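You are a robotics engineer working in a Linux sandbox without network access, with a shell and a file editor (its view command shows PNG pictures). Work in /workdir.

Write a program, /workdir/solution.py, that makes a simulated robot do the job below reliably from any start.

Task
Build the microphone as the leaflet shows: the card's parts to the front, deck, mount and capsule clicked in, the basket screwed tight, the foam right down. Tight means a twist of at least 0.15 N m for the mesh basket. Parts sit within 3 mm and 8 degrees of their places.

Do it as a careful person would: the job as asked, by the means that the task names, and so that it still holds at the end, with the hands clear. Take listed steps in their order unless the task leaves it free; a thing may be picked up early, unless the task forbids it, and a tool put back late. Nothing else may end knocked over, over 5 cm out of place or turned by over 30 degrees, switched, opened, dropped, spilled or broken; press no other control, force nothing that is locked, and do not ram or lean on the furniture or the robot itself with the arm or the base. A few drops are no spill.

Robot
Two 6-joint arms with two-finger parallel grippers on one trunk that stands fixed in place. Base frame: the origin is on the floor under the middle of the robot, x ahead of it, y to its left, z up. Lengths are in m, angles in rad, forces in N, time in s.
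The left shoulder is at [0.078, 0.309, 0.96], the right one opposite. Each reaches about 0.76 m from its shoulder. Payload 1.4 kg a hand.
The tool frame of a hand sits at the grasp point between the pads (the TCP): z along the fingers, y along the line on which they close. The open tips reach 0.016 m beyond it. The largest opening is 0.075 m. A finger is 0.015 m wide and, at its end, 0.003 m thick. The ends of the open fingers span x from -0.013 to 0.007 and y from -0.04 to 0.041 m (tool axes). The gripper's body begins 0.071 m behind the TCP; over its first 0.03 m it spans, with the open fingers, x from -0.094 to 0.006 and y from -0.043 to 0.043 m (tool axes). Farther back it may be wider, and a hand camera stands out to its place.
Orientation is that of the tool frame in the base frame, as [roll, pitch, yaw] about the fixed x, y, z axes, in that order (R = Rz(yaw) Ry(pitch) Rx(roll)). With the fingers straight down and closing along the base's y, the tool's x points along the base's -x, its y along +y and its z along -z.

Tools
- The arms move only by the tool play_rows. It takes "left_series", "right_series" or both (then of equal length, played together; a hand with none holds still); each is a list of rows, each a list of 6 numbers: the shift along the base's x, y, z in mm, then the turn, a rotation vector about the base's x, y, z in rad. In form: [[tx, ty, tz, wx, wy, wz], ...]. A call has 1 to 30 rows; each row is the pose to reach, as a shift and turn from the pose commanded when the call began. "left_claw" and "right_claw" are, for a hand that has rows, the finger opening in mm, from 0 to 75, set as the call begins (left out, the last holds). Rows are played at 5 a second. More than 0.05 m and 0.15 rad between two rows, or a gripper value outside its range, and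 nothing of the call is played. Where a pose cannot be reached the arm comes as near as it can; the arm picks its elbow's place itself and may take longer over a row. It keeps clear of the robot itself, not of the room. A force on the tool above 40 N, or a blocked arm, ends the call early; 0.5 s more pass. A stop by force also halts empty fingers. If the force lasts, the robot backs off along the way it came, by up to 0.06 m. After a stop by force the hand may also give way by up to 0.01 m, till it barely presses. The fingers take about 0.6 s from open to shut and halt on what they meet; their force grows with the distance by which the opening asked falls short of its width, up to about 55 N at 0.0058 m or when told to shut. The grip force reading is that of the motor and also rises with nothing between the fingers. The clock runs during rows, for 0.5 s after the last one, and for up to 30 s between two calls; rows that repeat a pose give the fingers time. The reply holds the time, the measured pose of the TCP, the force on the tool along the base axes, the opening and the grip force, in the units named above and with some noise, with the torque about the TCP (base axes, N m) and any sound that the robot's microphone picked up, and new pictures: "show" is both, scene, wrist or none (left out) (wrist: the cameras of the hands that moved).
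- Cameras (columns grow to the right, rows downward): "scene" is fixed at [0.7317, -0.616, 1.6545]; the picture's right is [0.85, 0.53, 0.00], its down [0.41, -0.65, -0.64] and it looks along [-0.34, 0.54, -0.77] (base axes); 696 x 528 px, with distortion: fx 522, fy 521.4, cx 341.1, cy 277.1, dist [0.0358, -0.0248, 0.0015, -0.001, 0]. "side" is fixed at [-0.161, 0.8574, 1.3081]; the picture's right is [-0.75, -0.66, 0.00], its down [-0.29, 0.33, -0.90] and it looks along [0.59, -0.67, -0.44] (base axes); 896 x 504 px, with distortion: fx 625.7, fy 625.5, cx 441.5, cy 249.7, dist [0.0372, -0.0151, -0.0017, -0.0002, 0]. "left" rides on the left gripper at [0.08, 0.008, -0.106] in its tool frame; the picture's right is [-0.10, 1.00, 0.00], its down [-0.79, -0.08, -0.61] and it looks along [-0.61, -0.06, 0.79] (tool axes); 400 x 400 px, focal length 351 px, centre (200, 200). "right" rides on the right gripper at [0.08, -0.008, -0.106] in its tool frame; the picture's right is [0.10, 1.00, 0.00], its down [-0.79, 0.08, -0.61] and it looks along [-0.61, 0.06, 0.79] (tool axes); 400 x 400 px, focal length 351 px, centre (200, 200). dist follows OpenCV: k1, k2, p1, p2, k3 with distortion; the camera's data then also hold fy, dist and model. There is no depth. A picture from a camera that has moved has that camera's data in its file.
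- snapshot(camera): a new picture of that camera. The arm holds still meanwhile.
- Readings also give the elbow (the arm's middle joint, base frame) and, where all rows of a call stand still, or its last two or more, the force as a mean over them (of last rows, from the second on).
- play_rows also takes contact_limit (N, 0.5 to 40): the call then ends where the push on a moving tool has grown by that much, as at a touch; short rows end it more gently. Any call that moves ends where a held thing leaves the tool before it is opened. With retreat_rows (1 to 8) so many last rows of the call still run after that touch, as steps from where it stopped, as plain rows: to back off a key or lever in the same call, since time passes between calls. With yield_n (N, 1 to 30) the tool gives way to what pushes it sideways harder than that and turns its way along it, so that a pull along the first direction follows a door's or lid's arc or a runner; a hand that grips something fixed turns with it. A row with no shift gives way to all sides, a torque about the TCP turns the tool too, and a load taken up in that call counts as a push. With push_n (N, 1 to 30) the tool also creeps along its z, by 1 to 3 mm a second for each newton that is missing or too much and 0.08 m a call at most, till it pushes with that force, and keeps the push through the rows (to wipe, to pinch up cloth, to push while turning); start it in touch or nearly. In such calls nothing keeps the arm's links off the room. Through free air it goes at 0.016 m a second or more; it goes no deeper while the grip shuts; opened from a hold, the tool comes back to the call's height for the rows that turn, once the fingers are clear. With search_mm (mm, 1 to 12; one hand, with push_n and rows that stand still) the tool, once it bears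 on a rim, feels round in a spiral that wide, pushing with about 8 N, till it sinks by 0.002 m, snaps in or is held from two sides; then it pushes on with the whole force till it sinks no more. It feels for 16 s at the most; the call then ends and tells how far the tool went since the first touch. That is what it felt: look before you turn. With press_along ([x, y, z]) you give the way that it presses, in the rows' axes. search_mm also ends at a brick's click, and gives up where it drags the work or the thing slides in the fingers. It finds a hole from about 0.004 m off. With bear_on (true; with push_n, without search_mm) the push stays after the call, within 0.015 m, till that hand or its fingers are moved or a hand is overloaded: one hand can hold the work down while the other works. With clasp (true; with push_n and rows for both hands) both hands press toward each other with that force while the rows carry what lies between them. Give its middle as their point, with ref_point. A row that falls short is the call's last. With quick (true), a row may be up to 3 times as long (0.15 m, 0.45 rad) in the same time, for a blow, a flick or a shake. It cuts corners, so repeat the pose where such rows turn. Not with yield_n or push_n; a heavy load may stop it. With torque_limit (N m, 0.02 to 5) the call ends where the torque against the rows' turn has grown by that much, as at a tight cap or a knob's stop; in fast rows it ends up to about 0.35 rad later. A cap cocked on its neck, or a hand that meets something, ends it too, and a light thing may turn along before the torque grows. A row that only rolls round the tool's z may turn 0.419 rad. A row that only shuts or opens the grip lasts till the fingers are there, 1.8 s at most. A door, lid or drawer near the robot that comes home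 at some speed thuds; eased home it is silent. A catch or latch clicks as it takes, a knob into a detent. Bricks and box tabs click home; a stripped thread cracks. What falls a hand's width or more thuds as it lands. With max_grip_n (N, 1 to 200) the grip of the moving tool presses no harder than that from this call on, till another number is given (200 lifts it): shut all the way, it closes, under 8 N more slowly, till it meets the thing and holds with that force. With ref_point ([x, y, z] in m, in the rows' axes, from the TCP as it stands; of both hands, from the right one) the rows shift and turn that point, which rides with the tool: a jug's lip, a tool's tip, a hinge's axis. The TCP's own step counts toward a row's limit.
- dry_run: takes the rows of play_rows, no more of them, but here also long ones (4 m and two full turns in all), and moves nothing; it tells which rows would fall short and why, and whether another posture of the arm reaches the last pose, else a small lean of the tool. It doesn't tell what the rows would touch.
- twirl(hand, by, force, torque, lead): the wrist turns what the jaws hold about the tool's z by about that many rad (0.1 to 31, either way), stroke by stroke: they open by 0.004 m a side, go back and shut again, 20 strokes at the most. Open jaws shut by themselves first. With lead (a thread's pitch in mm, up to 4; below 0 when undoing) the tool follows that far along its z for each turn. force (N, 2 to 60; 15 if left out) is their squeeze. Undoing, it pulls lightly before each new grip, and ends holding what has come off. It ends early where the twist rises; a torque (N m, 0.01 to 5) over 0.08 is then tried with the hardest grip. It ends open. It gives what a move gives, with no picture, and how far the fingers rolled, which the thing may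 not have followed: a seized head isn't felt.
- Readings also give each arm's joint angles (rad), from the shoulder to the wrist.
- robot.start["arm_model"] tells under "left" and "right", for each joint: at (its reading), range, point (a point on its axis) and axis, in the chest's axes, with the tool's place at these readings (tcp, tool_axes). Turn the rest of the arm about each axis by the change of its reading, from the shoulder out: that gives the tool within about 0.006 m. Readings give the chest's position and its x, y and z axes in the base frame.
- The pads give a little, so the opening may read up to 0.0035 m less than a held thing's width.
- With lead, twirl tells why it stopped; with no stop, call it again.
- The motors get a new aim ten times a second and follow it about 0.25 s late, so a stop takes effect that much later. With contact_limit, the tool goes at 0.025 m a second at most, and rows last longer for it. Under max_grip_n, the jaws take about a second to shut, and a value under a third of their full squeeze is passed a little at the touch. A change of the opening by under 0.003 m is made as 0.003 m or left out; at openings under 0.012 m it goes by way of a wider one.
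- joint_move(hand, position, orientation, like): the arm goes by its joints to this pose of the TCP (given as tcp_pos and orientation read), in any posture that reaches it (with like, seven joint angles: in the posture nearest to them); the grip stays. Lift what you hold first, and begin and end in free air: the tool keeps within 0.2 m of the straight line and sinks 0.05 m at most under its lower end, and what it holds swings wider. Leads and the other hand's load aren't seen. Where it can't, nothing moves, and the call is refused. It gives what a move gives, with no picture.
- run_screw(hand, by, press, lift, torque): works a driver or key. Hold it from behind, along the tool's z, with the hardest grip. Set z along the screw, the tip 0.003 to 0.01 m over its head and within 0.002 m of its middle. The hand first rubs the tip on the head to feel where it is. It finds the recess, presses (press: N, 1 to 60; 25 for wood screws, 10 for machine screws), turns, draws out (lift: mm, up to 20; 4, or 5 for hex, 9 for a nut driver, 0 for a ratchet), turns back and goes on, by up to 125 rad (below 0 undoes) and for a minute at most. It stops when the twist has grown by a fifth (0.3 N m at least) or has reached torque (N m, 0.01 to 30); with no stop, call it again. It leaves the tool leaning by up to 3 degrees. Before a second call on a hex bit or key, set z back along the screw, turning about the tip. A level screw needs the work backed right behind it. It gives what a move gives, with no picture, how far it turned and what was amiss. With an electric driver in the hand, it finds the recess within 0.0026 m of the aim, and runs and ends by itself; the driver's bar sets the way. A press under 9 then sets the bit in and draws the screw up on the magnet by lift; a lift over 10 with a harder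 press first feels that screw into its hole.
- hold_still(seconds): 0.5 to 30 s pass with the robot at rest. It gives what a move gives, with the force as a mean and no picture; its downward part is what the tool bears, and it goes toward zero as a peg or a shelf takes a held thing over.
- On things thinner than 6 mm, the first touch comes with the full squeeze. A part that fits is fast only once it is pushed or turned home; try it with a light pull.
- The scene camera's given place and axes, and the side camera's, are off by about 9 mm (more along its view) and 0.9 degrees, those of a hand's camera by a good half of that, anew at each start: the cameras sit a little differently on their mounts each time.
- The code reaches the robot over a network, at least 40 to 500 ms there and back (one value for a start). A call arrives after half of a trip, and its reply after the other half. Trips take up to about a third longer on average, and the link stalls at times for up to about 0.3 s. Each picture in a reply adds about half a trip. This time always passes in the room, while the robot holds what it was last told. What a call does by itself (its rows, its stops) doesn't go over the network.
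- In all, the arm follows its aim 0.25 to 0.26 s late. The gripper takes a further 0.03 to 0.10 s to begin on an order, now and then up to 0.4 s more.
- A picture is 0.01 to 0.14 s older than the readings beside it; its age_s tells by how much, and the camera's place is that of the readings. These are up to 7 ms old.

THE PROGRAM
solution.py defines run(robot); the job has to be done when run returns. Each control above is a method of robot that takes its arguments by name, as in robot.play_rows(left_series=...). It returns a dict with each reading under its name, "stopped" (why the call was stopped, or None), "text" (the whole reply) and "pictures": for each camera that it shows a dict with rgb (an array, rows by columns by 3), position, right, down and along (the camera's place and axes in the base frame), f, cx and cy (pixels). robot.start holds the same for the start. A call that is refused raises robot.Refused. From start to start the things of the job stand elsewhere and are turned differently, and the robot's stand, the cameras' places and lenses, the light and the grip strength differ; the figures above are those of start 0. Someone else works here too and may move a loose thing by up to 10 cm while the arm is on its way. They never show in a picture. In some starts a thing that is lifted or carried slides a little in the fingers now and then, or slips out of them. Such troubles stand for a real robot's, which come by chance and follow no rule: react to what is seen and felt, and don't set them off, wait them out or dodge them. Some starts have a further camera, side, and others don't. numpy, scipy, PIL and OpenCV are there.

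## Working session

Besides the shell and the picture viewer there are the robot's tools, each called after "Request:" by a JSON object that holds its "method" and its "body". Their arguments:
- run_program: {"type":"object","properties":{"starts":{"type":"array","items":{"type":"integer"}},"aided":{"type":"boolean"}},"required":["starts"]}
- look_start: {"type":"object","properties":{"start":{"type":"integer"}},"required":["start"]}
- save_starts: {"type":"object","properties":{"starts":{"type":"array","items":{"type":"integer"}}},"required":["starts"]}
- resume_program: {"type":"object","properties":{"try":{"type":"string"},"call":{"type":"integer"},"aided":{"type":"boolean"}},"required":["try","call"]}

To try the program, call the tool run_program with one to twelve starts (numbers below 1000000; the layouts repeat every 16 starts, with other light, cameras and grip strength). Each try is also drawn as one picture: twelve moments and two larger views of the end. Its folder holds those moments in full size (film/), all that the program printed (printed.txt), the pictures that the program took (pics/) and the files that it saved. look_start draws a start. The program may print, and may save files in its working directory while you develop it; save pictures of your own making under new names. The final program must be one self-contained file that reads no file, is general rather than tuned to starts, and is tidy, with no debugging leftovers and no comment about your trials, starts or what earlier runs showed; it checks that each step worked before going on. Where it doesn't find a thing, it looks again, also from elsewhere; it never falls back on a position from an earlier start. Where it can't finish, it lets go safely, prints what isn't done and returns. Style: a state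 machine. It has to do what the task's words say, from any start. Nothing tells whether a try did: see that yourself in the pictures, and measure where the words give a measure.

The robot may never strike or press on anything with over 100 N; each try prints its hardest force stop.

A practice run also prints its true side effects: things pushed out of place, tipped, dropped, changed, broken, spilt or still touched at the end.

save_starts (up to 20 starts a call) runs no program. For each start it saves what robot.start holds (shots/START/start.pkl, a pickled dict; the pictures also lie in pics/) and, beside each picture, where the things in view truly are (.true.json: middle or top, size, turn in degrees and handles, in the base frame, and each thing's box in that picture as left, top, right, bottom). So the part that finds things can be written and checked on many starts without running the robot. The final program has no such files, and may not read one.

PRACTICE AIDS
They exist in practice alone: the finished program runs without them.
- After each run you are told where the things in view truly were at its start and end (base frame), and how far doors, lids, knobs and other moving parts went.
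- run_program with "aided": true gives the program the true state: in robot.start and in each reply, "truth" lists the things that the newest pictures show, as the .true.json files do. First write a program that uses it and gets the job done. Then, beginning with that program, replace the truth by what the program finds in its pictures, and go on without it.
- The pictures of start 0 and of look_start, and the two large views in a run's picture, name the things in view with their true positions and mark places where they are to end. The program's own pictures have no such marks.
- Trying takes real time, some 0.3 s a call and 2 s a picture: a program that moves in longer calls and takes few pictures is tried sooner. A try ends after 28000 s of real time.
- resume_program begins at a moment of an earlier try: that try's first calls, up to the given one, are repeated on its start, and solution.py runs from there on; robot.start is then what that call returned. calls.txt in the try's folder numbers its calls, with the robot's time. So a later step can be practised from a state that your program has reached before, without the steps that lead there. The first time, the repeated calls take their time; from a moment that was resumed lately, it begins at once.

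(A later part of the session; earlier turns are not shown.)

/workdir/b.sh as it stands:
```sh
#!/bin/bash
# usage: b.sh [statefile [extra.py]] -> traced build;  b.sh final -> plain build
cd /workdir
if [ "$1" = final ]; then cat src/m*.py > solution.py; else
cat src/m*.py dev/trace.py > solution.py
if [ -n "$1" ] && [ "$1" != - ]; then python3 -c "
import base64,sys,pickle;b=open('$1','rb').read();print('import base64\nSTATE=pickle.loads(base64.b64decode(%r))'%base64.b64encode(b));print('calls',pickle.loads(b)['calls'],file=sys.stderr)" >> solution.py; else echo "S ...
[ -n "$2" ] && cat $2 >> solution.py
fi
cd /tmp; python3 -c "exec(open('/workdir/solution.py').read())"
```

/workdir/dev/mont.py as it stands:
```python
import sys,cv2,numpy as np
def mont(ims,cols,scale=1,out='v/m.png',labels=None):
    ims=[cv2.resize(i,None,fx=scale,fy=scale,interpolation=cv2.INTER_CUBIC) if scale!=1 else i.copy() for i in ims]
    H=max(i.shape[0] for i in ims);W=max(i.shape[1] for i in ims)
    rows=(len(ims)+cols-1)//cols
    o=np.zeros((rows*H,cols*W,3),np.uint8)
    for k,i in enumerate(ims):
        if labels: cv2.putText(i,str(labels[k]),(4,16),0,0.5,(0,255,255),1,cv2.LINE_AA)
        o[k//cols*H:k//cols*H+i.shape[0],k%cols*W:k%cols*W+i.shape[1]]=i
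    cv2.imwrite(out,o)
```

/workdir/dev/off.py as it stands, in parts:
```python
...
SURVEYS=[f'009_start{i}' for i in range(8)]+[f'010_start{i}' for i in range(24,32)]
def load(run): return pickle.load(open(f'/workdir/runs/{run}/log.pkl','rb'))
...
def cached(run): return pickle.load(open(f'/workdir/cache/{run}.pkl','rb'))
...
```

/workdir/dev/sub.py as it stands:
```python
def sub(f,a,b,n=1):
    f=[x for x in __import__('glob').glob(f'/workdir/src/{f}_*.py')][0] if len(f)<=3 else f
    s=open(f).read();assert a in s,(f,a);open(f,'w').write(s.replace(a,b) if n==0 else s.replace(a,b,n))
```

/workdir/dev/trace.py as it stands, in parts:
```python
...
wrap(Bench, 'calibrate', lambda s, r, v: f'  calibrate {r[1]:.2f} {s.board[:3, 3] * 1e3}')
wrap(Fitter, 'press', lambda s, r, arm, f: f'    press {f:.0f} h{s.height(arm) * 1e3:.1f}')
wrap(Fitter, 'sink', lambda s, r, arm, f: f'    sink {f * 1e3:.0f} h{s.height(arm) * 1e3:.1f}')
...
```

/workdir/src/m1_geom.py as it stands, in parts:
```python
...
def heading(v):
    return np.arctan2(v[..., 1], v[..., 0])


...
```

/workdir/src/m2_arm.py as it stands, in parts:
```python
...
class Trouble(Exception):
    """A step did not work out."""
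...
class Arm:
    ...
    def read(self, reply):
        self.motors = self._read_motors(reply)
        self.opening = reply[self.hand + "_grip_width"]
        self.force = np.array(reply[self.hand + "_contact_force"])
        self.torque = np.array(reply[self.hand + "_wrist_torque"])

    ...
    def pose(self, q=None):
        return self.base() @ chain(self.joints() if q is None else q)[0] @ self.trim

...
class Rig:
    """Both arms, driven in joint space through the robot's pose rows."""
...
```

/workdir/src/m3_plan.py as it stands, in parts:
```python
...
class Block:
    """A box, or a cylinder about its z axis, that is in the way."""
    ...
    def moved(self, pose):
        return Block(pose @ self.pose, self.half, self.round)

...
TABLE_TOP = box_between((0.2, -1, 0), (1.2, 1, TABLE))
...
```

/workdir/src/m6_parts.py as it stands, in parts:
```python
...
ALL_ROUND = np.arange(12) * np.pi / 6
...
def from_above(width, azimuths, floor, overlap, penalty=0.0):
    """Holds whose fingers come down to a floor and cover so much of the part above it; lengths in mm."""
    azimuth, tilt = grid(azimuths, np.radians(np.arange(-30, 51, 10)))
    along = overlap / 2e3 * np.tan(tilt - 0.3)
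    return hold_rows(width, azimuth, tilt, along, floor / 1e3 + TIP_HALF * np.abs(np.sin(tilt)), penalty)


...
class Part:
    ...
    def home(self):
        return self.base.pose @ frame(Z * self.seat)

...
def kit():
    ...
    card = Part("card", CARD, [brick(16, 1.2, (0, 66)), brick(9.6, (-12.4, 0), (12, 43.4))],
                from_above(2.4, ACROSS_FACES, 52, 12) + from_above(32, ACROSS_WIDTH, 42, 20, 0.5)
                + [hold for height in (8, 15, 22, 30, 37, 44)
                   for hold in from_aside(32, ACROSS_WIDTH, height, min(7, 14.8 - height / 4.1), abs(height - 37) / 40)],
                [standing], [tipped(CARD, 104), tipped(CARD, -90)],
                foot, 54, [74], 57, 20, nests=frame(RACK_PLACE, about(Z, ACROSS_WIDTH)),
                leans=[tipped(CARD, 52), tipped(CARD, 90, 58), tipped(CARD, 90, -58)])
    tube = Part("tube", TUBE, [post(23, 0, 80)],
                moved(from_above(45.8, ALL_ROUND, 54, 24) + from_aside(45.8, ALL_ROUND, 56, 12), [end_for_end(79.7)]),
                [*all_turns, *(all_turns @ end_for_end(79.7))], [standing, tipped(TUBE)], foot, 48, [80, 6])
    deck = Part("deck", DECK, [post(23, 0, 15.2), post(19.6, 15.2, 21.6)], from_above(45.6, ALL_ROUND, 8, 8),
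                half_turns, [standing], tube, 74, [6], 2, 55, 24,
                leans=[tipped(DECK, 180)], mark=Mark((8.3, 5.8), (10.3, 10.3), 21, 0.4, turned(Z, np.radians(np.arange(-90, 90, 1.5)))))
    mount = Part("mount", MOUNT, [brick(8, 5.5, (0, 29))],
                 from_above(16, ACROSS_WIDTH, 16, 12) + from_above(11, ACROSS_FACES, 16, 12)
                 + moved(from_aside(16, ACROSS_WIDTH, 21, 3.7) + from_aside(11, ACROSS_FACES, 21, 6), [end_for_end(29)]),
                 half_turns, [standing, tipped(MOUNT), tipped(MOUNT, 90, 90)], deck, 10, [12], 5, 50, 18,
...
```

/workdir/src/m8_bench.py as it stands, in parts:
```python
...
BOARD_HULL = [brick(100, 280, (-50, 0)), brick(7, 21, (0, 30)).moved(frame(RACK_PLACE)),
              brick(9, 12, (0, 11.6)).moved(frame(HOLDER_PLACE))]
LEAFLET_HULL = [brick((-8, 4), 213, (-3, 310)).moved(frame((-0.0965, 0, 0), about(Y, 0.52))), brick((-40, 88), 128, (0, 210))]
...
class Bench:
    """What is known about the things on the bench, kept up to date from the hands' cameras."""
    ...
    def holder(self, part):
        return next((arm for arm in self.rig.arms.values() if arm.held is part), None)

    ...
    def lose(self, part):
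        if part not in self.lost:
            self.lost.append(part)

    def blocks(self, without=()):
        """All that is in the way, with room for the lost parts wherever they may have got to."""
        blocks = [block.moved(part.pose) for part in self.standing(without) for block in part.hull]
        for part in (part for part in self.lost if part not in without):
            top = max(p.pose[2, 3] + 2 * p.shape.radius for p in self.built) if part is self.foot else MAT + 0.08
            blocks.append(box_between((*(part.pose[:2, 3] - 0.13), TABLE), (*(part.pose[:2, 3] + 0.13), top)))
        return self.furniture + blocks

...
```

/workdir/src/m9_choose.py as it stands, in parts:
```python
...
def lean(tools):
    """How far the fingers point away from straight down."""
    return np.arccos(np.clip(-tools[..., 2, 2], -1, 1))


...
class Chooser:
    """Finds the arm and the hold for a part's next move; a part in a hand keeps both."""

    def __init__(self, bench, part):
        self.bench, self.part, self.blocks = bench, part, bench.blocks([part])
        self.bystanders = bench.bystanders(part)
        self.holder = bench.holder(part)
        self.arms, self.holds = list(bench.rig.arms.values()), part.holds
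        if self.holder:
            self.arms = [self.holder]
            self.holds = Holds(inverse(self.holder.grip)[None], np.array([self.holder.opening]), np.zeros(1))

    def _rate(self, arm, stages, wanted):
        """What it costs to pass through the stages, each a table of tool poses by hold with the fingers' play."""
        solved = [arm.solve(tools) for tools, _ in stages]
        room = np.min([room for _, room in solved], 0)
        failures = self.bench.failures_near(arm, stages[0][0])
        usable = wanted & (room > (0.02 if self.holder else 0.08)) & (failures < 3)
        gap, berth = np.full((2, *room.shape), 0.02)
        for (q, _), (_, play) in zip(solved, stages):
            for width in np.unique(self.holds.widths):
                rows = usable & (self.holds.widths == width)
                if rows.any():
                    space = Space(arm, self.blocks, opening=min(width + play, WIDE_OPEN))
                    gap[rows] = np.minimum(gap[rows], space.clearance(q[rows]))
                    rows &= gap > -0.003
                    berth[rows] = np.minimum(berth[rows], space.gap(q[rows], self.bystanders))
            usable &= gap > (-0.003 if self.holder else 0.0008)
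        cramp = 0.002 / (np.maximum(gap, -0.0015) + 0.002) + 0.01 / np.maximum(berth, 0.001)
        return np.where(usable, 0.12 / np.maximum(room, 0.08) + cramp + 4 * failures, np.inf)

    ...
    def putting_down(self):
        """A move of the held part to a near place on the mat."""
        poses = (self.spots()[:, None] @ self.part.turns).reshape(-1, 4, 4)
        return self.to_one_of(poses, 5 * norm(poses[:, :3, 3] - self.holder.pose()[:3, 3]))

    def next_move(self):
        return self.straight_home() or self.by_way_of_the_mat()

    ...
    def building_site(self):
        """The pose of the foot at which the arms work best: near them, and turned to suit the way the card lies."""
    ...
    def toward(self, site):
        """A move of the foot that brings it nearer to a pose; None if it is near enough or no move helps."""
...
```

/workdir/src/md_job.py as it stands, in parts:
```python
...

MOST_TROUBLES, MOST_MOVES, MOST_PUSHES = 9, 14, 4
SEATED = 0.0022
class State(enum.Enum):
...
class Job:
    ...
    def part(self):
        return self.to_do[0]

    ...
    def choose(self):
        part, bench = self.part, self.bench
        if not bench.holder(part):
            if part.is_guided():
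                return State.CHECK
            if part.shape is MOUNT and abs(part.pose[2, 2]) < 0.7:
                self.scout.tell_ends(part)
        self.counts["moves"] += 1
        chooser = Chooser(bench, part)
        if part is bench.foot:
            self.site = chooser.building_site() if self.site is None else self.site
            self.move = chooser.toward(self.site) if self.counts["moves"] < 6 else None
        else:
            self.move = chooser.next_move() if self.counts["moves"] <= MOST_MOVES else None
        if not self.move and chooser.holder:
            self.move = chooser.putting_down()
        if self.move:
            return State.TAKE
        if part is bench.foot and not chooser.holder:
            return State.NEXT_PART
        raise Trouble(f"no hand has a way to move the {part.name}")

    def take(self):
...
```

View /workdir/shots/8/pics/000_scene.png

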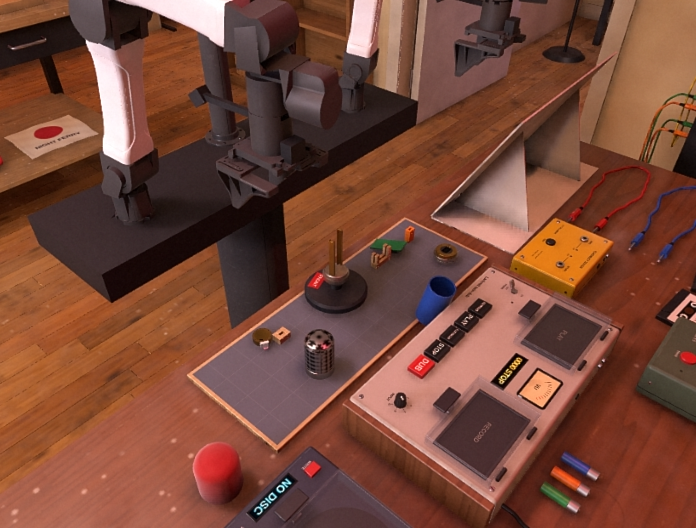

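```bash
cd /workdir; python3 - <<'E'
exec(open('dev/sub.py').read())
sub('m9','''    """Finds the arm and the hold for a part's next move; a part in a hand keeps both."""

    def __init__(self, bench, part):
        self.bench, self.part, self.blocks = bench, part, bench.blocks([part])
''','''    """Finds the arm and the hold for a part's next move; a part in a hand keeps both.

    With daring it uses up so many of the safety margins round the things and at the ends of the joints' ranges.
    """

    def __init__(self, bench, part, daring=0):
        self.bench, self.part, self.blocks = bench, part, bench.blocks([part])
''')
sub('m9','''        self.arms, self.holds = list(bench.rig.arms.values()), part.holds
''','''        self.arms, self.holds = list(bench.rig.arms.values()), part.holds
        self.least_gap = (-0.003 if self.holder else 0.0008) - 0.0025 * daring
        self.least_room = (0.02 if self.holder else 0.08) / (1 + daring)
''')
sub('m9','''(room > (0.02 if self.holder else 0.08))''','''(room > self.least_room)''')
sub('m9','''rows &= gap > -0.003''','''rows &= gap > self.least_gap''')
sub('m9','''usable &= gap > (-0.003 if self.holder else 0.0008)
        cramp = 0.002 / (np.maximum(gap, -0.0015) + 0.002) + 0.01 / np.maximum(berth, 0.001)
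        return np.where(usable, 0.12 / np.maximum(room, 0.08) + cramp + 4 * failures, np.inf)''','''usable &= gap > self.least_gap
        cramp = 0.002 / (np.maximum(gap, 0) + 0.002) - 2000 * np.minimum(gap, 0) + 0.01 / np.maximum(berth, 0.001)
        return np.where(usable, 0.12 / np.maximum(room, 0.02) + cramp + 4 * failures, np.inf)''')
sub('m6','''moved(from_above(45.8, ALL_ROUND, 54, 24) + from_aside''','''moved(from_above(45.8, ALL_ROUND, 54, 24) + from_above(45.8, ALL_ROUND, 65, 13, 1.5)
                      + from_aside''')
E
cat > dev/t14.py <<'E'
# planner check on the found poses
exec(open('dev/off.py').read())
class R: pass
def setup(k):
    c=cached(SURVEYS[k]);r=R();r.start=pickle.load(open(f'shots/{k}/start.pkl','rb'));rig=Rig(r);bench=Bench(rig);F=pickle.load(open(f'cache/found{k}.pkl','rb'));bench.board=c['board']
    for p in bench.parts: p.pose=F[p.name]
    bench.furniture=[TABLE_TOP,*(b.moved(bench.board) for b in BOARD_HULL),*(Block(*b) for b in F['dev']),*(b.moved(F['leaflet']) for b in LEAFLET_HULL)]
    return bench
def plan_all(k,stop=None,bench=None):
    bench=bench or setup(k);t=time.time();foot=bench.foot;out=[f'{k:2d} foot']
    site=Chooser(bench,foot).building_site()
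    for _ in range(5):
        plan=Chooser(bench,foot).toward(site)
        if not plan: break
        out.append(f'{plan.arm.hand[0]}{np.degrees(lean(plan.hold)):.0f}');foot.pose=plan.goal
    out.append(str(np.r_[foot.pose[:2,3]*100,heading(foot.pose[:2,0])*57.3].round().astype(int)))
    for p in bench.parts[1:]:
        if p.name==stop: print(' '.join(out));return bench,p
        out.append(p.name[:4]+('' if abs(p.pose[2,2])>.9 else '_'))
        for _ in range(5):
            for daring in range(3):
                plan=Chooser(bench,p,daring).next_move()
                if plan: break
            if not plan: out.append('-----');break
            s='!'*daring+f'{plan.arm.hand[0]}{np.degrees(lean(plan.hold)):.0f}'
            if plan.goal is None: out.append(s+('' if plan.through else '*'));break
            out.append(f'[{s}]');p.pose=plan.goal
        p.pose=p.home();bench.built.append(p)
    print(' '.join(out),round(time.time()-t),flush=True)
if __name__=='__main__':
    for k in eval(sys.argv[1]): plan_all(k)
E
export OMP_NUM_THREADS=1; (python3 dev/t14.py "range(0,16,2)" > /tmp/o1 2>&1 & python3 dev/t14.py "range(1,16,2)" > /tmp/o2 2>&1; wait); sort -n /tmp/o1 /tmp/o2
```

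```text
 0 foot r0 r20 [ 47 -15  92] card_ [r90] r70* tube r40 deck r40* moun r30 caps r20 bask_ [r120] l90* foam r30 36
 1 foot l40 [48  0 89] card_ [l110] l90* tube l30 deck l30 moun l30 caps r30 bask_ !!r90* foam r40 83
 2 foot r20 l20 [ 40   0 -90] card l20 tube_ l70* deck l20 moun l20 caps_ r90* bask r30 foam r30 7
 3 foot l20 [ 36  -1 -90] card l20 tube r20 deck l10 moun_ l80* caps_ r90* bask r30 foam r30 11
 4 foot r0 [ 38 -15 -90] card r10* tube r30 deck r20 moun r10 caps_ r70* bask r20 foam r20 9
 5 foot l40 r30 [46  4 90] card_ l90* tube_ l60* deck l20 moun l20 caps_ r70* bask_ l60* foam r40 6
 6 foot l20 [ 41   1 -89] card l20 tube l20 deck l20 moun l20 caps_ [r105] l90* bask r30 foam r30 26
 7 foot r40 [50 -4 93] card_ l80* tube r30 deck l40* moun_ [l100] l90* caps r30 bask_ [r70] r50* foam r30 39
 8 foot r0 r10 [ 40 -15  89] card_ [r60] r70* tube r40 deck r30 moun r20 caps_ [r67] r60* bask r20 foam r30 27
 9 foot l30 [40 -8 92] card_ [r80] r80* tube l30 deck l20 moun_ l60* caps r20 bask_ r60* foam r30 14
10 foot r20 [45 -8 90] card_ [r70] r70* tube l40 deck l30 moun_ [l70] l60* caps r20 bask r30 foam r30 30
11 foot l20 [45 -1 91] card_ [l110] l80* tube l30 deck l20 moun l30 caps r30 bask r30 foam r30 15
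12 foot r30 [ 48 -11  91] card_ [r70] r70* tube l40 deck l40* moun_ l90* caps r20 bask_ [r120] l90* foam r30 27
13 foot l20 [39  0 90] card_ [l100] l80* tube_ l50* deck l20 moun l20 caps r20 bask_ [r110] r80* foam l30 40
14 foot r10 [36 -7 89] card_ [l60] l70* tube r20 deck l20 moun r20 caps r20 bask_ r60* foam r20 17
15 foot l20 [ 42   2 -92] card l20 tube l40 deck l20 moun_ l80* caps_ [r105] r50* bask_ [r110] r80* foam r30 47
```

```bash
cd /workdir; python3 - <<'E'
exec(open('dev/sub.py').read())
sub('md','''        chooser = Chooser(bench, part)
        if part is bench.foot:
            self.site = chooser.building_site() if self.site is None else self.site
            self.move = chooser.toward(self.site) if self.counts["moves"] < 6 else None
        else:
            self.move = chooser.next_move() if self.counts["moves"] <= MOST_MOVES else None
        if not self.move and chooser.holder:
            self.move = chooser.putting_down()
        if self.move:
            return State.TAKE
        if part is bench.foot and not chooser.holder:
            return State.NEXT_PART
        raise Trouble(f"no hand has a way to move the {part.name}")
''','''        if part is bench.foot and self.site is None:
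            self.site = Chooser(bench, part).building_site()
        for daring in range(MOST_DARING + 1):
            chooser = Chooser(bench, part, daring)
            if part is bench.foot:
                self.move = chooser.toward(self.site) if self.counts["moves"] < 6 else None
            else:
                self.move = chooser.next_move() if self.counts["moves"] <= MOST_MOVES else None
            if not self.move and chooser.holder:
                self.move = chooser.putting_down()
            if self.move:
                return State.TAKE
            if part is bench.foot and not chooser.holder:
                return State.NEXT_PART
        if not bench.holder(part):
            bench.lose(part)
        raise Trouble(f"no hand has a way to move the {part.name}")
''')
sub('md','MOST_TROUBLES, MOST_MOVES, MOST_PUSHES = 9, 14, 4','MOST_TROUBLES, MOST_MOVES, MOST_PUSHES, MOST_DARING = 9, 14, 4, 2')
E
./b.sh
```

```text
(no output)
```

Request:
{"method": "run_program", "body": {"starts": [8,0,5,6], "aided": true}}

```text
start 8: the program ran to its end; ended at 1686 s after 709 calls; force stops 0; side effects: none; picture: runs/043_start8/film.png
truly, at the start (base frame, m): microphone foot middle [0.408, -0.144, 0.833], turned -72.0 degrees; circuit card middle [0.402, 0.017, 0.774], turned -76.0 degrees; body tube middle [0.573, -0.081, 0.807], turned -89.0 degrees; foam hood middle [0.536, -0.515, 0.792], turned 112.0 degrees; capsule deck middle [0.5, 0.065, 0.78], turned -90.0 degrees; capsule mount middle [0.415, 0.065, 0.783], turned -90.0 degrees; microphone capsule middle [0.398, -0.31, 0.774], turned -120.0 degrees; mesh basket middle [0.505, -0.29, 0.804], turned -90.0 degrees; microphone leaflet middle [0.486, 0.381, 0.893],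 turned -89.0 degrees; microphone kit board middle [0.46, -0.155, 0.779], turned -90.0 degrees; cassette deck dub button middle [0.645, -0.225, 0.826], slid to -0.0 (shut 0.0, open 0.002); cassette deck stop button middle [0.645, -0.185, 0.826], slid to -0.0 (shut 0.0, open 0.002); cassette deck forward button middle [0.645, -0.145, 0.826], slid to -0.0 (shut 0.0, open 0.002); cassette deck input knob middle [0.66, -0.295, 0.831], turned to 162.0 degrees (shut 0.0, open 270.0); cassette deck play button middle [0.645, -0.105, 0.826], slid to -0.0 (shut 0.0, open 0.002); red test lead first plug middle [0.62, 0.366, 0.766], turned 180.0 degrees
truly, at the end (base frame, m): microphone foot middle [0.41, -0.144, 0.833], turned 88.0 degrees; circuit card middle [0.415, -0.145, 0.856], turned 88.0 degrees; body tube middle [0.409, -0.144, 0.857], turned -32.0 degrees; foam hood middle [0.41, -0.144, 0.955], turned 146.0 degrees; capsule deck middle [0.41, -0.144, 0.902], turned -92.0 degrees; capsule mount middle [0.41, -0.144, 0.916], turned -92.0 degrees; microphone capsule middle [0.41, -0.144, 0.944], turned 88.0 degrees; mesh basket middle [0.41, -0.144, 0.942], turned -65.0 degrees; microphone leaflet middle [0.486, 0.381, 0.893], turned -89.0 degrees; microphone kit board middle [0.46, -0.155, 0.779], turned -90.0 degrees; disc writer write button middle [0.63, -0.437, 0.802], slid to -0.0 (shut 0.0, open 0.002)
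truly, parts that move: cassette deck dub button slides from 0 (shut) to 2 (open) mm: -0 at the start, -0 to -0 on the way, -0 at the end; cassette deck stop button slides from 0 (shut) to 2 (open) mm: -0 at the start, -0 to -0 on the way, -0 at the end; cassette deck forward button slides from 0 (shut) to 2 (open) mm: -0 at the start, -0 to -0 on the way, -0 at the end; cassette deck input knob turns from 0 (shut) to 270 (open) degrees: 162 at the start, 162 to 162 on the way, 162 at the end; cassette deck play button slides from 0 (shut) to 2 (open) mm: -0 at the start, -0 to -0 on the way, -0 at the end; adapter drawer slides from 0 (shut) to 336 (open) mm: 0 at the start, 0 to 0 on the way, 0 at the end; disc writer write button slides from 0 (shut) to 2 (open) mm: -0 at the start, -0 to -0 on the way, -0 at the end; cable tester test button slides from 0 (shut) to 2 (open) mm: -0 at the start, -0 to -0 on the way, -0 at the end
take: a move ended early (stopped in row 8 (right hand): the held thing left the tool; the commanded pose is now the measured one)
The microphone is built.

start 0: the program ran to its end; ended at 1526 s after 577 calls; force stops 0; side effects: mic tube is still touched; mic deck is still touched; mic basket is still touched; picture: runs/043_start0/film.png
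truly, at the start (base frame, m): microphone foot middle [0.458, -0.132, 0.833], turned 5.0 degrees; circuit card middle [0.49, -0.023, 0.774], turned -39.0 degrees; body tube middle [0.601, 0.015, 0.809], turned -53.0 degrees; foam hood middle [0.554, -0.372, 0.801], turned -170.0 degrees; capsule deck middle [0.546, 0.101, 0.78], turned -88.0 degrees; capsule mount middle [0.461, 0.097, 0.783], turned -88.0 degrees; microphone capsule middle [0.475, -0.252, 0.794], turned -88.0 degrees; mesh basket middle [0.577, -0.267, 0.792], turned 13.0 degrees; microphone leaflet middle [0.516, 0.506, 0.893], turned -86.0 degrees; red test lead first plug middle [0.67, 0.416, 0.766], turned 180.0 degrees
truly, at the end (base frame, m): microphone foot middle [0.48, -0.15, 0.833], turned 90.0 degrees; circuit card middle [0.485, -0.15, 0.856], turned 90.0 degrees; body tube middle [0.479, -0.15, 0.857], turned -2.0 degrees; foam hood middle [0.554, -0.372, 0.801], turned -170.0 degrees; capsule deck middle [0.48, -0.15, 0.902], turned -90.0 degrees; capsule mount middle [0.48, -0.15, 0.916], turned -90.0 degrees; microphone capsule middle [0.48, -0.15, 0.944], turned -93.0 degrees; mesh basket middle [0.48, -0.15, 0.942], turned 69.0 degrees; microphone kit board middle [0.514, -0.12, 0.779], turned -88.0 degrees; cassette deck stop button middle [0.695, -0.135, 0.826], slid to -0.0 (shut 0.0, open 0.002); cassette deck dub button middle [0.695, -0.175, 0.826], slid to -0.0 (shut 0.0, open 0.002); cassette deck forward button middle [0.695, -0.095, 0.826], slid to -0.0 (shut 0.0, open 0.002); cassette deck play button middle [0.695, -0.055, 0.826], slid to -0.0 (shut 0.0, open 0.002); cassette deck input knob middle [0.71, -0.245, 0.831], turned to 162.0 degrees (shut 0.0, open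 270.0); cassette deck rewind button middle [0.695, -0.015, 0.826], slid to -0.0 (shut 0.0, open 0.002); battery drawer middle [0.582, -0.125, 0.638], slid to 0.0 (shut 0.0, open 0.336)
truly, parts that move: cassette deck rewind button slides from 0 (shut) to 2 (open) mm: -0 at the start, -0 to -0 on the way, -0 at the end; cassette deck power switch turns from 0 (shut) to 50 (open) degrees: 0 at the start, 0 to 0 on the way, 0 at the end; cassette deck play button slides from 0 (shut) to 2 (open) mm: -0 at the start, -0 to -0 on the way, -0 at the end; cassette deck forward button slides from 0 (shut) to 2 (open) mm: -0 at the start, -0 to -0 on the way, -0 at the end; cassette deck stop button slides from 0 (shut) to 2 (open) mm: -0 at the start, -0 to -0 on the way, -0 at the end; cable tester test button slides from 0 (shut) to 2 (open) mm: -0 at the start, -0 to -0 on the way, -0 at the end; cassette deck dub button slides from 0 (shut) to 2 (open) mm: -0 at the start, -0 to -0 on the way, -0 at the end; cassette deck input knob turns from 0 (shut) to 270 (open) degrees: 162 at the start, 162 to 162 on the way, 162 at the end
CRASH  (inverse(arm.held.home()) @ arm.pose() @ arm.grip)[2, 3]
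                    ^^^^^^^^^^^^^
AttributeError: 'NoneType' object has no attribute 'home'

start 5: the program ran to its end; ended at 1210 s after 432 calls; force stops 0; side effects: none; picture: runs/043_start5/film.png
truly, at the start (base frame, m): microphone foot middle [0.504, 0.035, 0.833], turned -56.0 degrees; circuit card middle [0.466, 0.207, 0.774], turned 179.0 degrees; body tube middle [0.538, 0.408, 0.785], turned -17.0 degrees; foam hood middle [0.541, -0.267, 0.792], turned 170.0 degrees; capsule deck middle [0.525, 0.276, 0.78], turned -90.0 degrees; capsule mount middle [0.44, 0.277, 0.783], turned -90.0 degrees; microphone capsule middle [0.467, -0.102, 0.774], turned 22.0 degrees; mesh basket middle [0.515, -0.068, 0.792], turned 68.0 degrees; microphone kit board middle [0.484, 0.057, 0.779], turned -90.0 degrees; cassette deck power switch middle [0.659, 0.21, 0.835], turned to 0.0 degrees (shut 0.0, open 50.0); cassette deck rewind button middle [0.645, 0.135, 0.826], slid to -0.0 (shut 0.0, open 0.002); cassette deck play button middle [0.645, 0.095, 0.826], slid to -0.0 (shut 0.0, open 0.002); disc writer verify button middle [0.63, -0.353, 0.802], slid to -0.0 (shut 0.0, open 0.002); cassette deck forward button middle [0.645, 0.055, 0.826], slid to -0.0 (shut 0.0, open 0.002); drum sampler erase button middle [0.635, -0.525, 0.807], slid to -0.0 (shut 0.0, open 0.002); cable tester test button middle [0.642, 0.395, 0.807], slid to -0.0 (shut 0.0, open 0.002)
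truly, at the end (base frame, m): microphone foot middle [0.446, 0.042, 0.833], turned 89.0 degrees; circuit card middle [0.467, 0.204, 0.774], turned -179.0 degrees; body tube middle [0.538, 0.408, 0.785], turned -17.0 degrees; foam hood middle [0.541, -0.267, 0.792], turned 170.0 degrees; capsule deck middle [0.525, 0.276, 0.78], turned -90.0 degrees; capsule mount middle [0.441, 0.276, 0.783], turned -90.0 degrees; microphone capsule middle [0.467, -0.102, 0.774], turned 22.0 degrees; mesh basket middle [0.515, -0.069, 0.792], turned 68.0 degrees; microphone leaflet middle [0.485, 0.649, 0.893], turned -87.0 degrees; disc writer verify button middle [0.63, -0.353, 0.802], slid to -0.0 (shut 0.0, open 0.002)
truly, parts that move: cassette deck power switch turns from 0 (shut) to 50 (open) degrees: 0 at the start, 0 to 0 on the way, 0 at the end; cassette deck rewind button slides from 0 (shut) to 2 (open) mm: -0 at the start, -0 to -0 on the way, -0 at the end; cassette deck play button slides from 0 (shut) to 2 (open) mm: -0 at the start, -0 to -0 on the way, -0 at the end; disc writer verify button slides from 0 (shut) to 2 (open) mm: -0 at the start, -0 to -0 on the way, -0 at the end; cassette deck forward button slides from 0 (shut) to 2 (open) mm: -0 at the start, -0 to -0 on the way, -0 at the end; drum sampler erase button slides from 0 (shut) to 2 (open) mm: -0 at the start, -0 to -0 on the way, -0 at the end; cable tester test button slides from 0 (shut) to 2 (open) mm: -0 at the start, -0 to -0 on the way, -0 at the end; cassette deck stop button slides from 0 (shut) to 2 (open) mm: -0 at the start, -0 to -0 on the way, -0 at the end
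take: a move ended early (stopped in row 10 (left hand): the held thing left the tool; the commanded pose is now the measured one)
locate: there is no free route
take: the card is not where it was expected
take: the card is not where it was expected
take: the card is not where it was expected
take: a move ended early (stopped in row 4 (left hand): the held thing left the tool; the commanded pose is now the measured one)
take: the card is not where it was expected
take: the fingers do not get round the card
take: the card is not where it was expected
take: the card is not where it was expected
take: the card is not where it was expected
take: the card is not where it was expected
Not done: card, tube, deck, mount, capsule, basket, foam

start 6: the program ran to its end; ended at 1671 s after 627 calls; force stops 0; side effects: none; picture: runs/043_start6/film.png
truly, at the start (base frame, m): microphone foot middle [0.423, 0.021, 0.833], turned -115.0 degrees; circuit card middle [0.401, 0.167, 0.802], turned -89.0 degrees; body tube middle [0.505, 0.145, 0.809], turned -155.0 degrees; foam hood middle [0.433, -0.189, 0.801], turned -144.0 degrees; capsule deck middle [0.491, 0.258, 0.78], turned -89.0 degrees; capsule mount middle [0.406, 0.258, 0.783], turned -89.0 degrees; microphone capsule middle [0.419, -0.125, 0.774], turned 134.0 degrees; mesh basket middle [0.5, -0.096, 0.804], turned -89.0 degrees; microphone kit board middle [0.454, 0.038, 0.779], turned -89.0 degrees; cassette deck power switch middle [0.659, 0.21, 0.835], turned to 0.0 degrees (shut 0.0, open 50.0); cassette deck rewind button middle [0.645, 0.135, 0.826], slid to -0.0 (shut 0.0, open 0.002); cassette deck play button middle [0.645, 0.095, 0.826], slid to -0.0 (shut 0.0, open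 0.002); cassette deck forward button middle [0.645, 0.055, 0.826], slid to -0.0 (shut 0.0, open 0.002); cable tester test button middle [0.642, 0.395, 0.807], slid to -0.0 (shut 0.0, open 0.002); disc writer verify button middle [0.63, -0.353, 0.802], slid to -0.0 (shut 0.0, open 0.002); drum sampler erase button middle [0.635, -0.525, 0.807], slid to -0.0 (shut 0.0, open 0.002)
truly, at the end (base frame, m): microphone foot middle [0.42, 0.01, 0.833], turned -91.0 degrees; circuit card middle [0.415, 0.011, 0.856], turned -91.0 degrees; body tube middle [0.421, 0.011, 0.857], turned 157.0 degrees; foam hood middle [0.421, 0.011, 0.955], turned -164.0 degrees; capsule deck middle [0.421, 0.011, 0.902], turned -94.0 degrees; capsule mount middle [0.421, 0.011, 0.916], turned -92.0 degrees; microphone capsule middle [0.421, 0.011, 0.944], turned 88.0 degrees; mesh basket middle [0.421, 0.011, 0.942], turned -51.0 degrees; microphone leaflet middle [0.454, 0.592, 0.893], turned -88.0 degrees; cable tester test button middle [0.642, 0.395, 0.807], slid to -0.0 (shut 0.0, open 0.002); disc writer verify button middle [0.63, -0.353, 0.802], slid to -0.0 (shut 0.0, open 0.002)
truly, parts that move: cassette deck power switch turns from 0 (shut) to 50 (open) degrees: 0 at the start, 0 to 0 on the way, 0 at the end; cassette deck rewind button slides from 0 (shut) to 2 (open) mm: -0 at the start, -0 to -0 on the way, -0 at the end; cassette deck play button slides from 0 (shut) to 2 (open) mm: -0 at the start, -0 to -0 on the way, -0 at the end; cassette deck forward button slides from 0 (shut) to 2 (open) mm: -0 at the start, -0 to -0 on the way, -0 at the end; cable tester test button slides from 0 (shut) to 2 (open) mm: -0 at the start, -0 to -0 on the way, -0 at the end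; disc writer verify button slides from 0 (shut) to 2 (open) mm: -0 at the start, -0 to -0 on the way, -0 at the end; drum sampler erase button slides from 0 (shut) to 2 (open) mm: -0 at the start, -0 to -0 on the way, -0 at the end; cassette deck stop button slides from 0 (shut) to 2 (open) mm: -0 at the start, -0 to -0 on the way, -0 at the end
insert: a move ended early (stopped in row 4 (right hand): the held thing left the tool; the commanded pose is now the measured one)
The microphone is built.
```

```bash
cd /workdir; sed -i "s/wrap(Fitter, 'press', lambda s, r, arm, f: f'    press {f:.0f} h{s.height(arm) \* 1e3:.1f}')/wrap(Fitter, 'press', lambda s, r, arm, f: f'    press {f:.0f} h{s.height(arm) * 1e3 if arm.held else 0:.1f}')/" dev/trace.py; python3 dev/sum.py 043_start8 043_start0 043_start6 | cut -c1-420; sed -n '/CHOOSE card/,$p' runs/043_start5/trace.txt | cut -c1-170 | head -50
```

```text
043_start8 708 
  32 foot: r0w37>mat r10w37>mat 
  81 card: r60w32>mat [93 MOVED circuit card [ 1. -2. 0.]] r70w32* =xy[5. 0.] z54 yaw1 tilt0 
  144 tube: r40w46 =xy[-1. 0.] z48 yaw-120 tilt0 
  209 deck: r30w46 <246 snap> p24 =xy[0. 0.] z122 yaw179 tilt0 
  254 mount: r10w16 p18 p21 <308 snap> p24 =xy[0. 0.] z132 yaw-180 tilt0 
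  315 capsule: r67w32>mat r60w32* [355 STOP stopped in row 8 (right hand): the held thing left the tool; the comma] [356 TROUBLE a move ended early (stopped in row 8 (right hand): the held thing left] find(capsule agr0.92 err[-6.5 -4.4  0.1]) r80w32* =xy[0. 0.] z155 yaw0 tilt0 push_home p18 <426 snap> p21 =xy[0. 0.] z153 yaw0 tilt0 
  432 basket: r20w45 =xy[0. 0.] z141 yaw-154 tilt0 s s s s s s s s TIGHT(18.9: 19 19 21 18 37 deck0) =xy[0. 0.] z138 yaw-153 tilt0 
  669 foam: r30w58 [686 STOP stopped in row 1 (right hand): the held thing left the tool; the comma] =xy[0. 0.] z154 yaw58 tilt0
043_start0 577 
  33 foot: r10w37>mat [50 MOVED mesh basket [-2. 8. 0.]] 
  61 card: r90w32>mat r70w32* =xy[6. 0.] z54 yaw0 tilt0 
  121 tube: r40w46 =xy[-1. 0.] z48 yaw-93 tilt0 
  171 deck: r40w46* =xy[0. 0.] z123 yaw-180 tilt0 push_home <220 snap> p24 =xy[0. 0.] z122 yaw-180 tilt0 
  226 mount: r30w16 p18 p21 <262 snap> p24 =xy[0. 0.] z132 yaw-180 tilt0 
  269 capsule: r20w32 p18 <300 snap> p21 =xy[0. 0.] z153 yaw177 tilt0 
  307 basket: r120w45>mat [312 MOVED mesh basket [ 1. -4. 0.]] [318 MOVED mesh basket [ 4. -7. -1.]] l90w45* rim(379) =xy[0. 0.] z141 yaw-21 tilt0 s <428 pop> <431 snap> s s s <481 pop> <484 snap> s s s s <545 pop> <548 snap> s <562 pop> [562 MOVED capsule mount [-2. -1. 0.]] [562 MOVED microphone capsule [-2. 0. 0.]] [565 MOVED microphone capsule [2. 0. 0.]] s File "solution.py", line 2890, in run job.run(*([restore
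043_start6 626 find(mount agr0.53 err[  10.4 -373.6   -8.6]) find(mount agr0.00 err[   4.8 -445.1    0.5]) 
  62 foot: l10w37>mat 
  86 card: l20w2 =xy[-6. 0.] z54 yaw-1 tilt0 
  119 tube: l20w46 =xy[-1. 1.] z48 yaw-112 tilt0 
  167 deck: l20w46 p24 <199 snap> p28 =xy[0. 0.] z122 yaw-2 tilt0 
  207 mount: l20w16 p18 p21 p24 <243 snap> p28 =xy[0. 0.] z132 yaw0 tilt0 
  250 capsule: r105w32>mat l90w32* =xy[0. 1.] z155 yaw-180 tilt0 push_home p18 <326 snap> p21 =xy[0. 0.] z153 yaw-180 tilt0 
  332 basket: r30w45 [342 MOVED mesh basket [ 1. -2. 0.]] =xy[0. 0.] z141 yaw41 tilt0 s s s s s s s s s <567 pop> <570 snap> s TIGHT(19.5: stroke 19.5 True 26 41 deck-3) =xy[1. 1.] z138 yaw40 tilt0 
  581 foam: r30w58 [614 STOP stopped in row 4 (right hand): the held thing left the tool; the comma] [615 TROUBLE a move ended early (stopped in row 4 (right hand): the held thing left] =xy[1. 1.] z154 yaw-73 tilt0
121 CHOOSE card t384
121   move left cost10.9 w32 lean90 through=False goal=None
121 TAKE card t384
127   ex  card 62/90/135 d[-0.3 -0.3 -0.1 -0.1 -0.  -0.7] 
133 MOVED circuit card [ 6. -3.  0.]
135 TROUBLE the card is not where it was expected
135 RECOVER card t417
138 LOCATE card t425
149   find card agr0.76 odds1.92 n7833 at[474.7 205.2 774. ] up[ 0.9  9.7 -2.4] err[ 2.7  1.2 -0. ]
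149 CHOOSE card t455
149   move left cost10.6 w32 lean90 through=False goal=None
149 TAKE card t455
154   ex  card 78/92/134 d[ 0.1  0.1 -0.2 -0.   0.  -0.3] 
162 TROUBLE the card is not where it was expected
162 RECOVER card t490
165 LOCATE card t498
177   find card agr0.89 odds1.35 n7385 at[475.  204.9 773.8] up[ 1.   9.6 -2.4] err[ 3.   0.9 -0.2]
177 CHOOSE card t534
177   move left cost10.7 w32 lean90 through=False goal=None
177 TAKE card t534
182   ex  card 77/91/137 d[ 0.1  0.4 -0.2 -0.   0.   0.2] 
189 TROUBLE the card is not where it was expected
189 RECOVER card t567
192 LOCATE card t575
203   find card agr0.75 odds1.38 n10527 at[474.9 205.7 773.9] up[ 0.9  9.7 -2.4] err[ 2.9  1.7 -0.1]
203 CHOOSE card t606
203   move left cost10.6 w32 lean90 through=False goal=None
203 TAKE card t606
208   ex  card 77/91/136 d[-0.  -0.5 -0.2 -0.1 -0.  -0.4] 
217 MOVED circuit card [-2.  0.  0.]
217   taken w30.9/32.0 dev[-0.   0.  -0.4]
218 STOP stopped in row 4 (left hand): the held thing left the tool; the commanded pose is now the measured one
219 TROUBLE a move ended early (stopped in row 4 (left hand): the held thing left the tool; the commanded pose is now the measured one)
219 RECOVER card t642
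222 LOCATE card t650
233   find card agr0.15 odds-2.30 n1196 at[455.2  43.  919.8] up[ 0.  0. 10.] err[ -10.8 -162.   145.8]
252   find card agr0.76 odds1.02 n8426 at[469.7 205.8 773.5] up[-0.2  9.7 -2.4] err[ 3.7  0.8 -0.5]
252 CHOOSE card t748
252   move left cost22.4 w32 lean90 through=False goal=None
252 TAKE card t748
256   ex  card 61/93/135 d[-0.6  0.1 -0.1 -0.  -0.  -0.4] 
268 TROUBLE the card is not where it was expected
268 RECOVER card t785
271 LOCATE card t793
282   find card agr0.73 odds1.88 n5745 at[469.1 205.7 774. ] up[-0.1  9.7 -2.4] err[ 3.1  1.7 -0. ]
282 CHOOSE card t826
282   move left cost18.0 w32 lean70 through=False goal=None
282 TAKE card t826
287   ex  card 79/98/125 d[ 0.2 -0.1  0.1  0.  -0.  -0.3] 
292 MOVED capsule mount [ 0. -4.  2.]
```

```bash
cd /workdir; cat dev/calls.py dev/pics.py; python3 dev/calls.py 043_start5 127 136; python3 dev/calls.py 043_start5 155 162;  python3 dev/calls.py 043_start5 214 219
```

```text
"""usage: calls.py RUN a b: what the moving arm did in these calls"""
import pickle,sys,numpy as np
np.set_printoptions(precision=1,suppress=True,linewidth=190)
d=pickle.load(open(f'/workdir/runs/{sys.argv[1]}/log.pkl','rb'))
for i in range(int(sys.argv[2]),int(sys.argv[3])+1):
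    l=d['log'][i-1-d['base']];a=l['args'];r=l['reply'];h='left' if 'left_series' in a or a.get('hand')=='left' else 'right';s=np.array(a.get(h+'_series',[[0]*6]))
    print(i,h[0],len(s),s[-1]*[1,1,1,57.3,57.3,57.3],a.get(h+'_claw',''),a.get('show',''),np.array(r[h+'_tcp_pos'])*1e3,'F',np.array(r[h+'_contact_force']),f"w{r[h+'_grip_width']*1e3:.1f}",r['stopped'] or '',r.get('heard') or '')
"""usage: pics.py RUN a b [cols scale]: montage of the wrist pictures of these calls -> /tmp/m.png"""
import pickle,sys,numpy as np,cv2
d=pickle.load(open(f'/workdir/runs/{sys.argv[1]}/log.pkl','rb'));ims=[]
for i in range(int(sys.argv[2]),int(sys.argv[3])+1):
    for h,p in (d['log'][i-1-d['base']]['reply'].get('pictures') or {}).items():
        im=cv2.rotate((255*(p['rgb'][:330,:,::-1]/255.)**.7).astype(np.uint8),cv2.ROTATE_180);cv2.putText(im,f'{i}{h[0]}',(4,14),0,.5,(0,255,255),1);ims.append(im)
c=int(sys.argv[4]) if len(sys.argv)>4 else min(3,len(ims));s=float(sys.argv[5]) if len(sys.argv)>5 else 1
ims+=[ims[0]*0]*(-len(ims)%c);cv2.imwrite('/tmp/m.png',cv2.resize(np.vstack([np.hstack(ims[k:k+c]) for k in range(0,len(ims),c)]),None,fx=s,fy=s,interpolation=cv2.INTER_AREA if s<1 else cv2.INTER_CUBIC))
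127 l 1 [0. 0. 0. 0. 0. 0.]  wrist [462.9 220.9 839.1] F [-1.6  0.5  0.1] w49.8  
128 l 1 [0. 0. 0. 0. 0. 0.] 50.0  [462.9 220.9 839.1] F [-1.5 -0.2 -1.3] w49.8  
129 l 8 [ -0.5  -0.7 -31.4   0.    0.1  -0.6]   [462.5 219.2 808.6] F [-4.2 -0.1  0.3] w49.8  
130 l 4 [ 0.   0.1 -1.2 -0.1  0.1  0.1]   [463.2 219.2 808.5] F [-2.2 -0.3 -0.2] w49.8  
131 l 9 [  0.   -2.2 -15.6   0.1  -0.1  -0.1]   [463.8 216.  792. ] F [-1.   1.1 -0.2] w49.8  
132 l 4 [ 0.1 -0.1 -0.9 -0.   0.2 -0.1]   [464.  216.3 791.8] F [-1.1 -0.4  0.7] w49.8  
133 l 1 [0. 0. 0. 0. 0. 0.] 0.0  [464.  216.3 791.9] F [ 0.  -0.5 -0.4] w0.0  
134 l 1 [0. 0. 0. 0. 0. 0.] 50.0  [464.1 216.4 791.9] F [-0.8 -0.1 -0.6] w49.8  
135 l 10 [ 0.4  4.4 39.6 -0.   0.1  0.3]   [464.3 220.6 828.4] F [ 5.1  0.5 -1.1] w49.8  
136 l 4 [ 0.2 -0.8 -3.2 -0.   0.4 -0. ]   [464.1 220.6 828.1] F [ 0.8 -0.4 -0.7] w49.8  
155 l 1 [0. 0. 0. 0. 0. 0.] 50.0  [469.3 223.5 842.7] F [-0.8  0.  -0.3] w49.8  
156 l 8 [  1.5  -6.  -32.    0.    0.1  -0.2]   [468.7 218.1 810.4] F [-1.3  0.  -0.1] w49.8  
157 l 4 [-0.  -0.2 -2.   0.1 -0.1 -0.1]   [470.7 217.6 808.5] F [ 0.7 -0.6 -0.1] w49.8  
158 l 9 [ -0.1  -1.8 -14.9  -0.1   0.1   0.1]   [469.9 215.9 792.6] F [-1.1 -1.1 -0.8] w49.8  
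159 l 4 [-0.2 -0.1 -0.5  0.1  0.   0.5]   [470.3 215.4 792.9] F [0.4 0.6 0. ] w49.8  
160 l 1 [0. 0. 0. 0. 0. 0.] 0.0  [470.2 215.3 792.9] F [ 1.2  0.  -0.6] w0.0  
161 l 1 [0. 0. 0. 0. 0. 0.] 50.0  [470.2 215.4 792.9] F [ 0.7 -1.1  0. ] w50.1  
162 l 10 [ 0.3  5.3 40.   0.   0.   0.1]   [469.3 220.9 829.2] F [-0.3  0.4 -1.2] w50.1  
214 l 4 [ 0.2 -0.  -0.2 -0.  -0.4 -0.7]   [469.  213.9 792.4] F [-1.2 -0.5 -0.3] w50.4  
215 l 4 [-0.  -0.4  0.   0.1 -0.  -0.1]   [468.9 213.9 792.4] F [-0.8  0.6 -0.2] w50.4  
216 l 4 [-0.3  0.4  0.1  0.   0.4  0.8]   [469.4 214.  792.4] F [1.4 0.4 0.7] w50.4  
217 l 1 [0. 0. 0. 0. 0. 0.] 0.0  [469.7 214.6 792.3] F [ 1.5 -0.8 -0.8] w30.9  
218 l 11 [-0.2  0.3 39.9  0.  -0.1 -0. ]   [469.2 214.  812.4] F [-0.4  0.  -0.3] w0.0 stopped in row 4 (left hand): the held thing left the tool; the commanded pose is now the measured one 
219 l 1 [0. 0. 0. 0. 0. 0.]   [469.2 214.  812.3] F [0.6 0.2 0.1] w0.0  
```

View /workdir/runs/043_start5/ex0154.jpg

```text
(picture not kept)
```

```bash
cd /workdir; sed -n '1,/CHOOSE card/p' runs/043_start5/trace.txt | cut -c1-170 | head -48
```

```text
0 SURVEY foot t0
31   calibrate 0.77 [487.8  57.9 769. ]
31   leaflet 0.77 [487.6 651.2 760. ]
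31   find foam agr0.78 odds2.01 n13179 at[ 546.7 -265.2  792. ] up[-0. -0. 10.] err[ 5.7  1.8 -0. ]
31   find tube agr0.96 odds2.20 n10426 at[540.4 409.4 784. ] up[-0.5 10.   0.1] err[ 2.4  1.4 -1. ]
31   find foot agr0.87 odds1.43 n61967 at[508.4  37.2 833.1] up[ 0.  0. 10.] err[4.4 2.2 0.1]
31   find card agr0.77 odds2.35 n7194 at[469.1 208.3 773.7] up[ 0.1  9.7 -2.4] err[ 3.1  1.3 -0.3]
31   find basket agr0.92 odds1.47 n18845 at[520.1 -66.5 791.1] up[-9.3  3.7 -0. ] err[ 5.1  1.5 -0.9]
31   find deck agr0.89 odds1.10 n5550 at[527.2 278.  779.5] up[ 0. -0. 10.] err[ 2.2  2.  -0.5]
31   find capsule agr0.98 odds1.88 n4611 at[ 472.2 -101.1  773.9] up[ 3.8 -9.3  0. ] err[ 5.2  0.9 -0.1]
31   marks [72.3  0. ]
31   find mount agr0.92 odds1.59 n2119 at[442.4 278.1 783.4] up[-0. -0. 10.] err[2.4 1.1 0.4]
31 LOCATE foot t91
31 CHOOSE foot t91
31   move left cost-3.1 w37 lean40 through=False goal=(array([452.8,  43.6, 769. ]), array([-0.,  0., 10.]))
31 TAKE foot t91
36   ex  foot 90/94/254 d[-1.4 -0.9 -0.1 -0.1 -0.1  1.2] 
50   taken w36.9/36.8 dev[0.  0.7 0.1]
51 STOP stopped in row 10 (left hand): the held thing left the tool; the commanded pose is now the measured one
52 TROUBLE a move ended early (stopped in row 10 (left hand): the held thing left the tool; the commanded pose is now the measured one)
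52 RECOVER foot t163
54 LOCATE foot t166
59 TROUBLE there is no free route
59 RECOVER foot t185
62 LOCATE foot t224
71   find foot agr0.87 odds1.21 n26224 at[505.8  38.9 833.4] up[ 0.  0. 10.] err[4.8 1.9 0.4]
71 CHOOSE foot t261
71   move left cost-2.3 w37 lean30 through=False goal=(array([452.8,  43.6, 769. ]), array([-0.,  0., 10.]))
71 TAKE foot t261
76   ex  foot 97/88/471 d[0.  0.  0.  0.2 0.2 0.1] 
86   taken w36.9/36.8 dev[ 0.   0.2 -0.1]
87 SET_DOWN foot t300
98   ex  foot 93/81/475 d[-2.5 -4.2  0.   0.3 -0.  -1.4] 
98 CHOOSE foot t330
98   move right cost-1.4 w37 lean30 through=False goal=(array([452.8,  43.6, 769. ]), array([ 0.,  0., 10.]))
98 TAKE foot t330
103   ex  foot 97/96/293 d[ 0.5 -6.  -0.3 -0.1  0.1  0.9] 
110   taken w36.9/36.8 dev[-0.   0.   0.8]
111 SET_DOWN foot t362
121   ex  foot 96/77/418 d[-0.7  0.5 -0.1  0.   0.   0. ] 
121 CHOOSE foot t384
121 NEXT_PART foot t384
121 CHOOSE card t384
```

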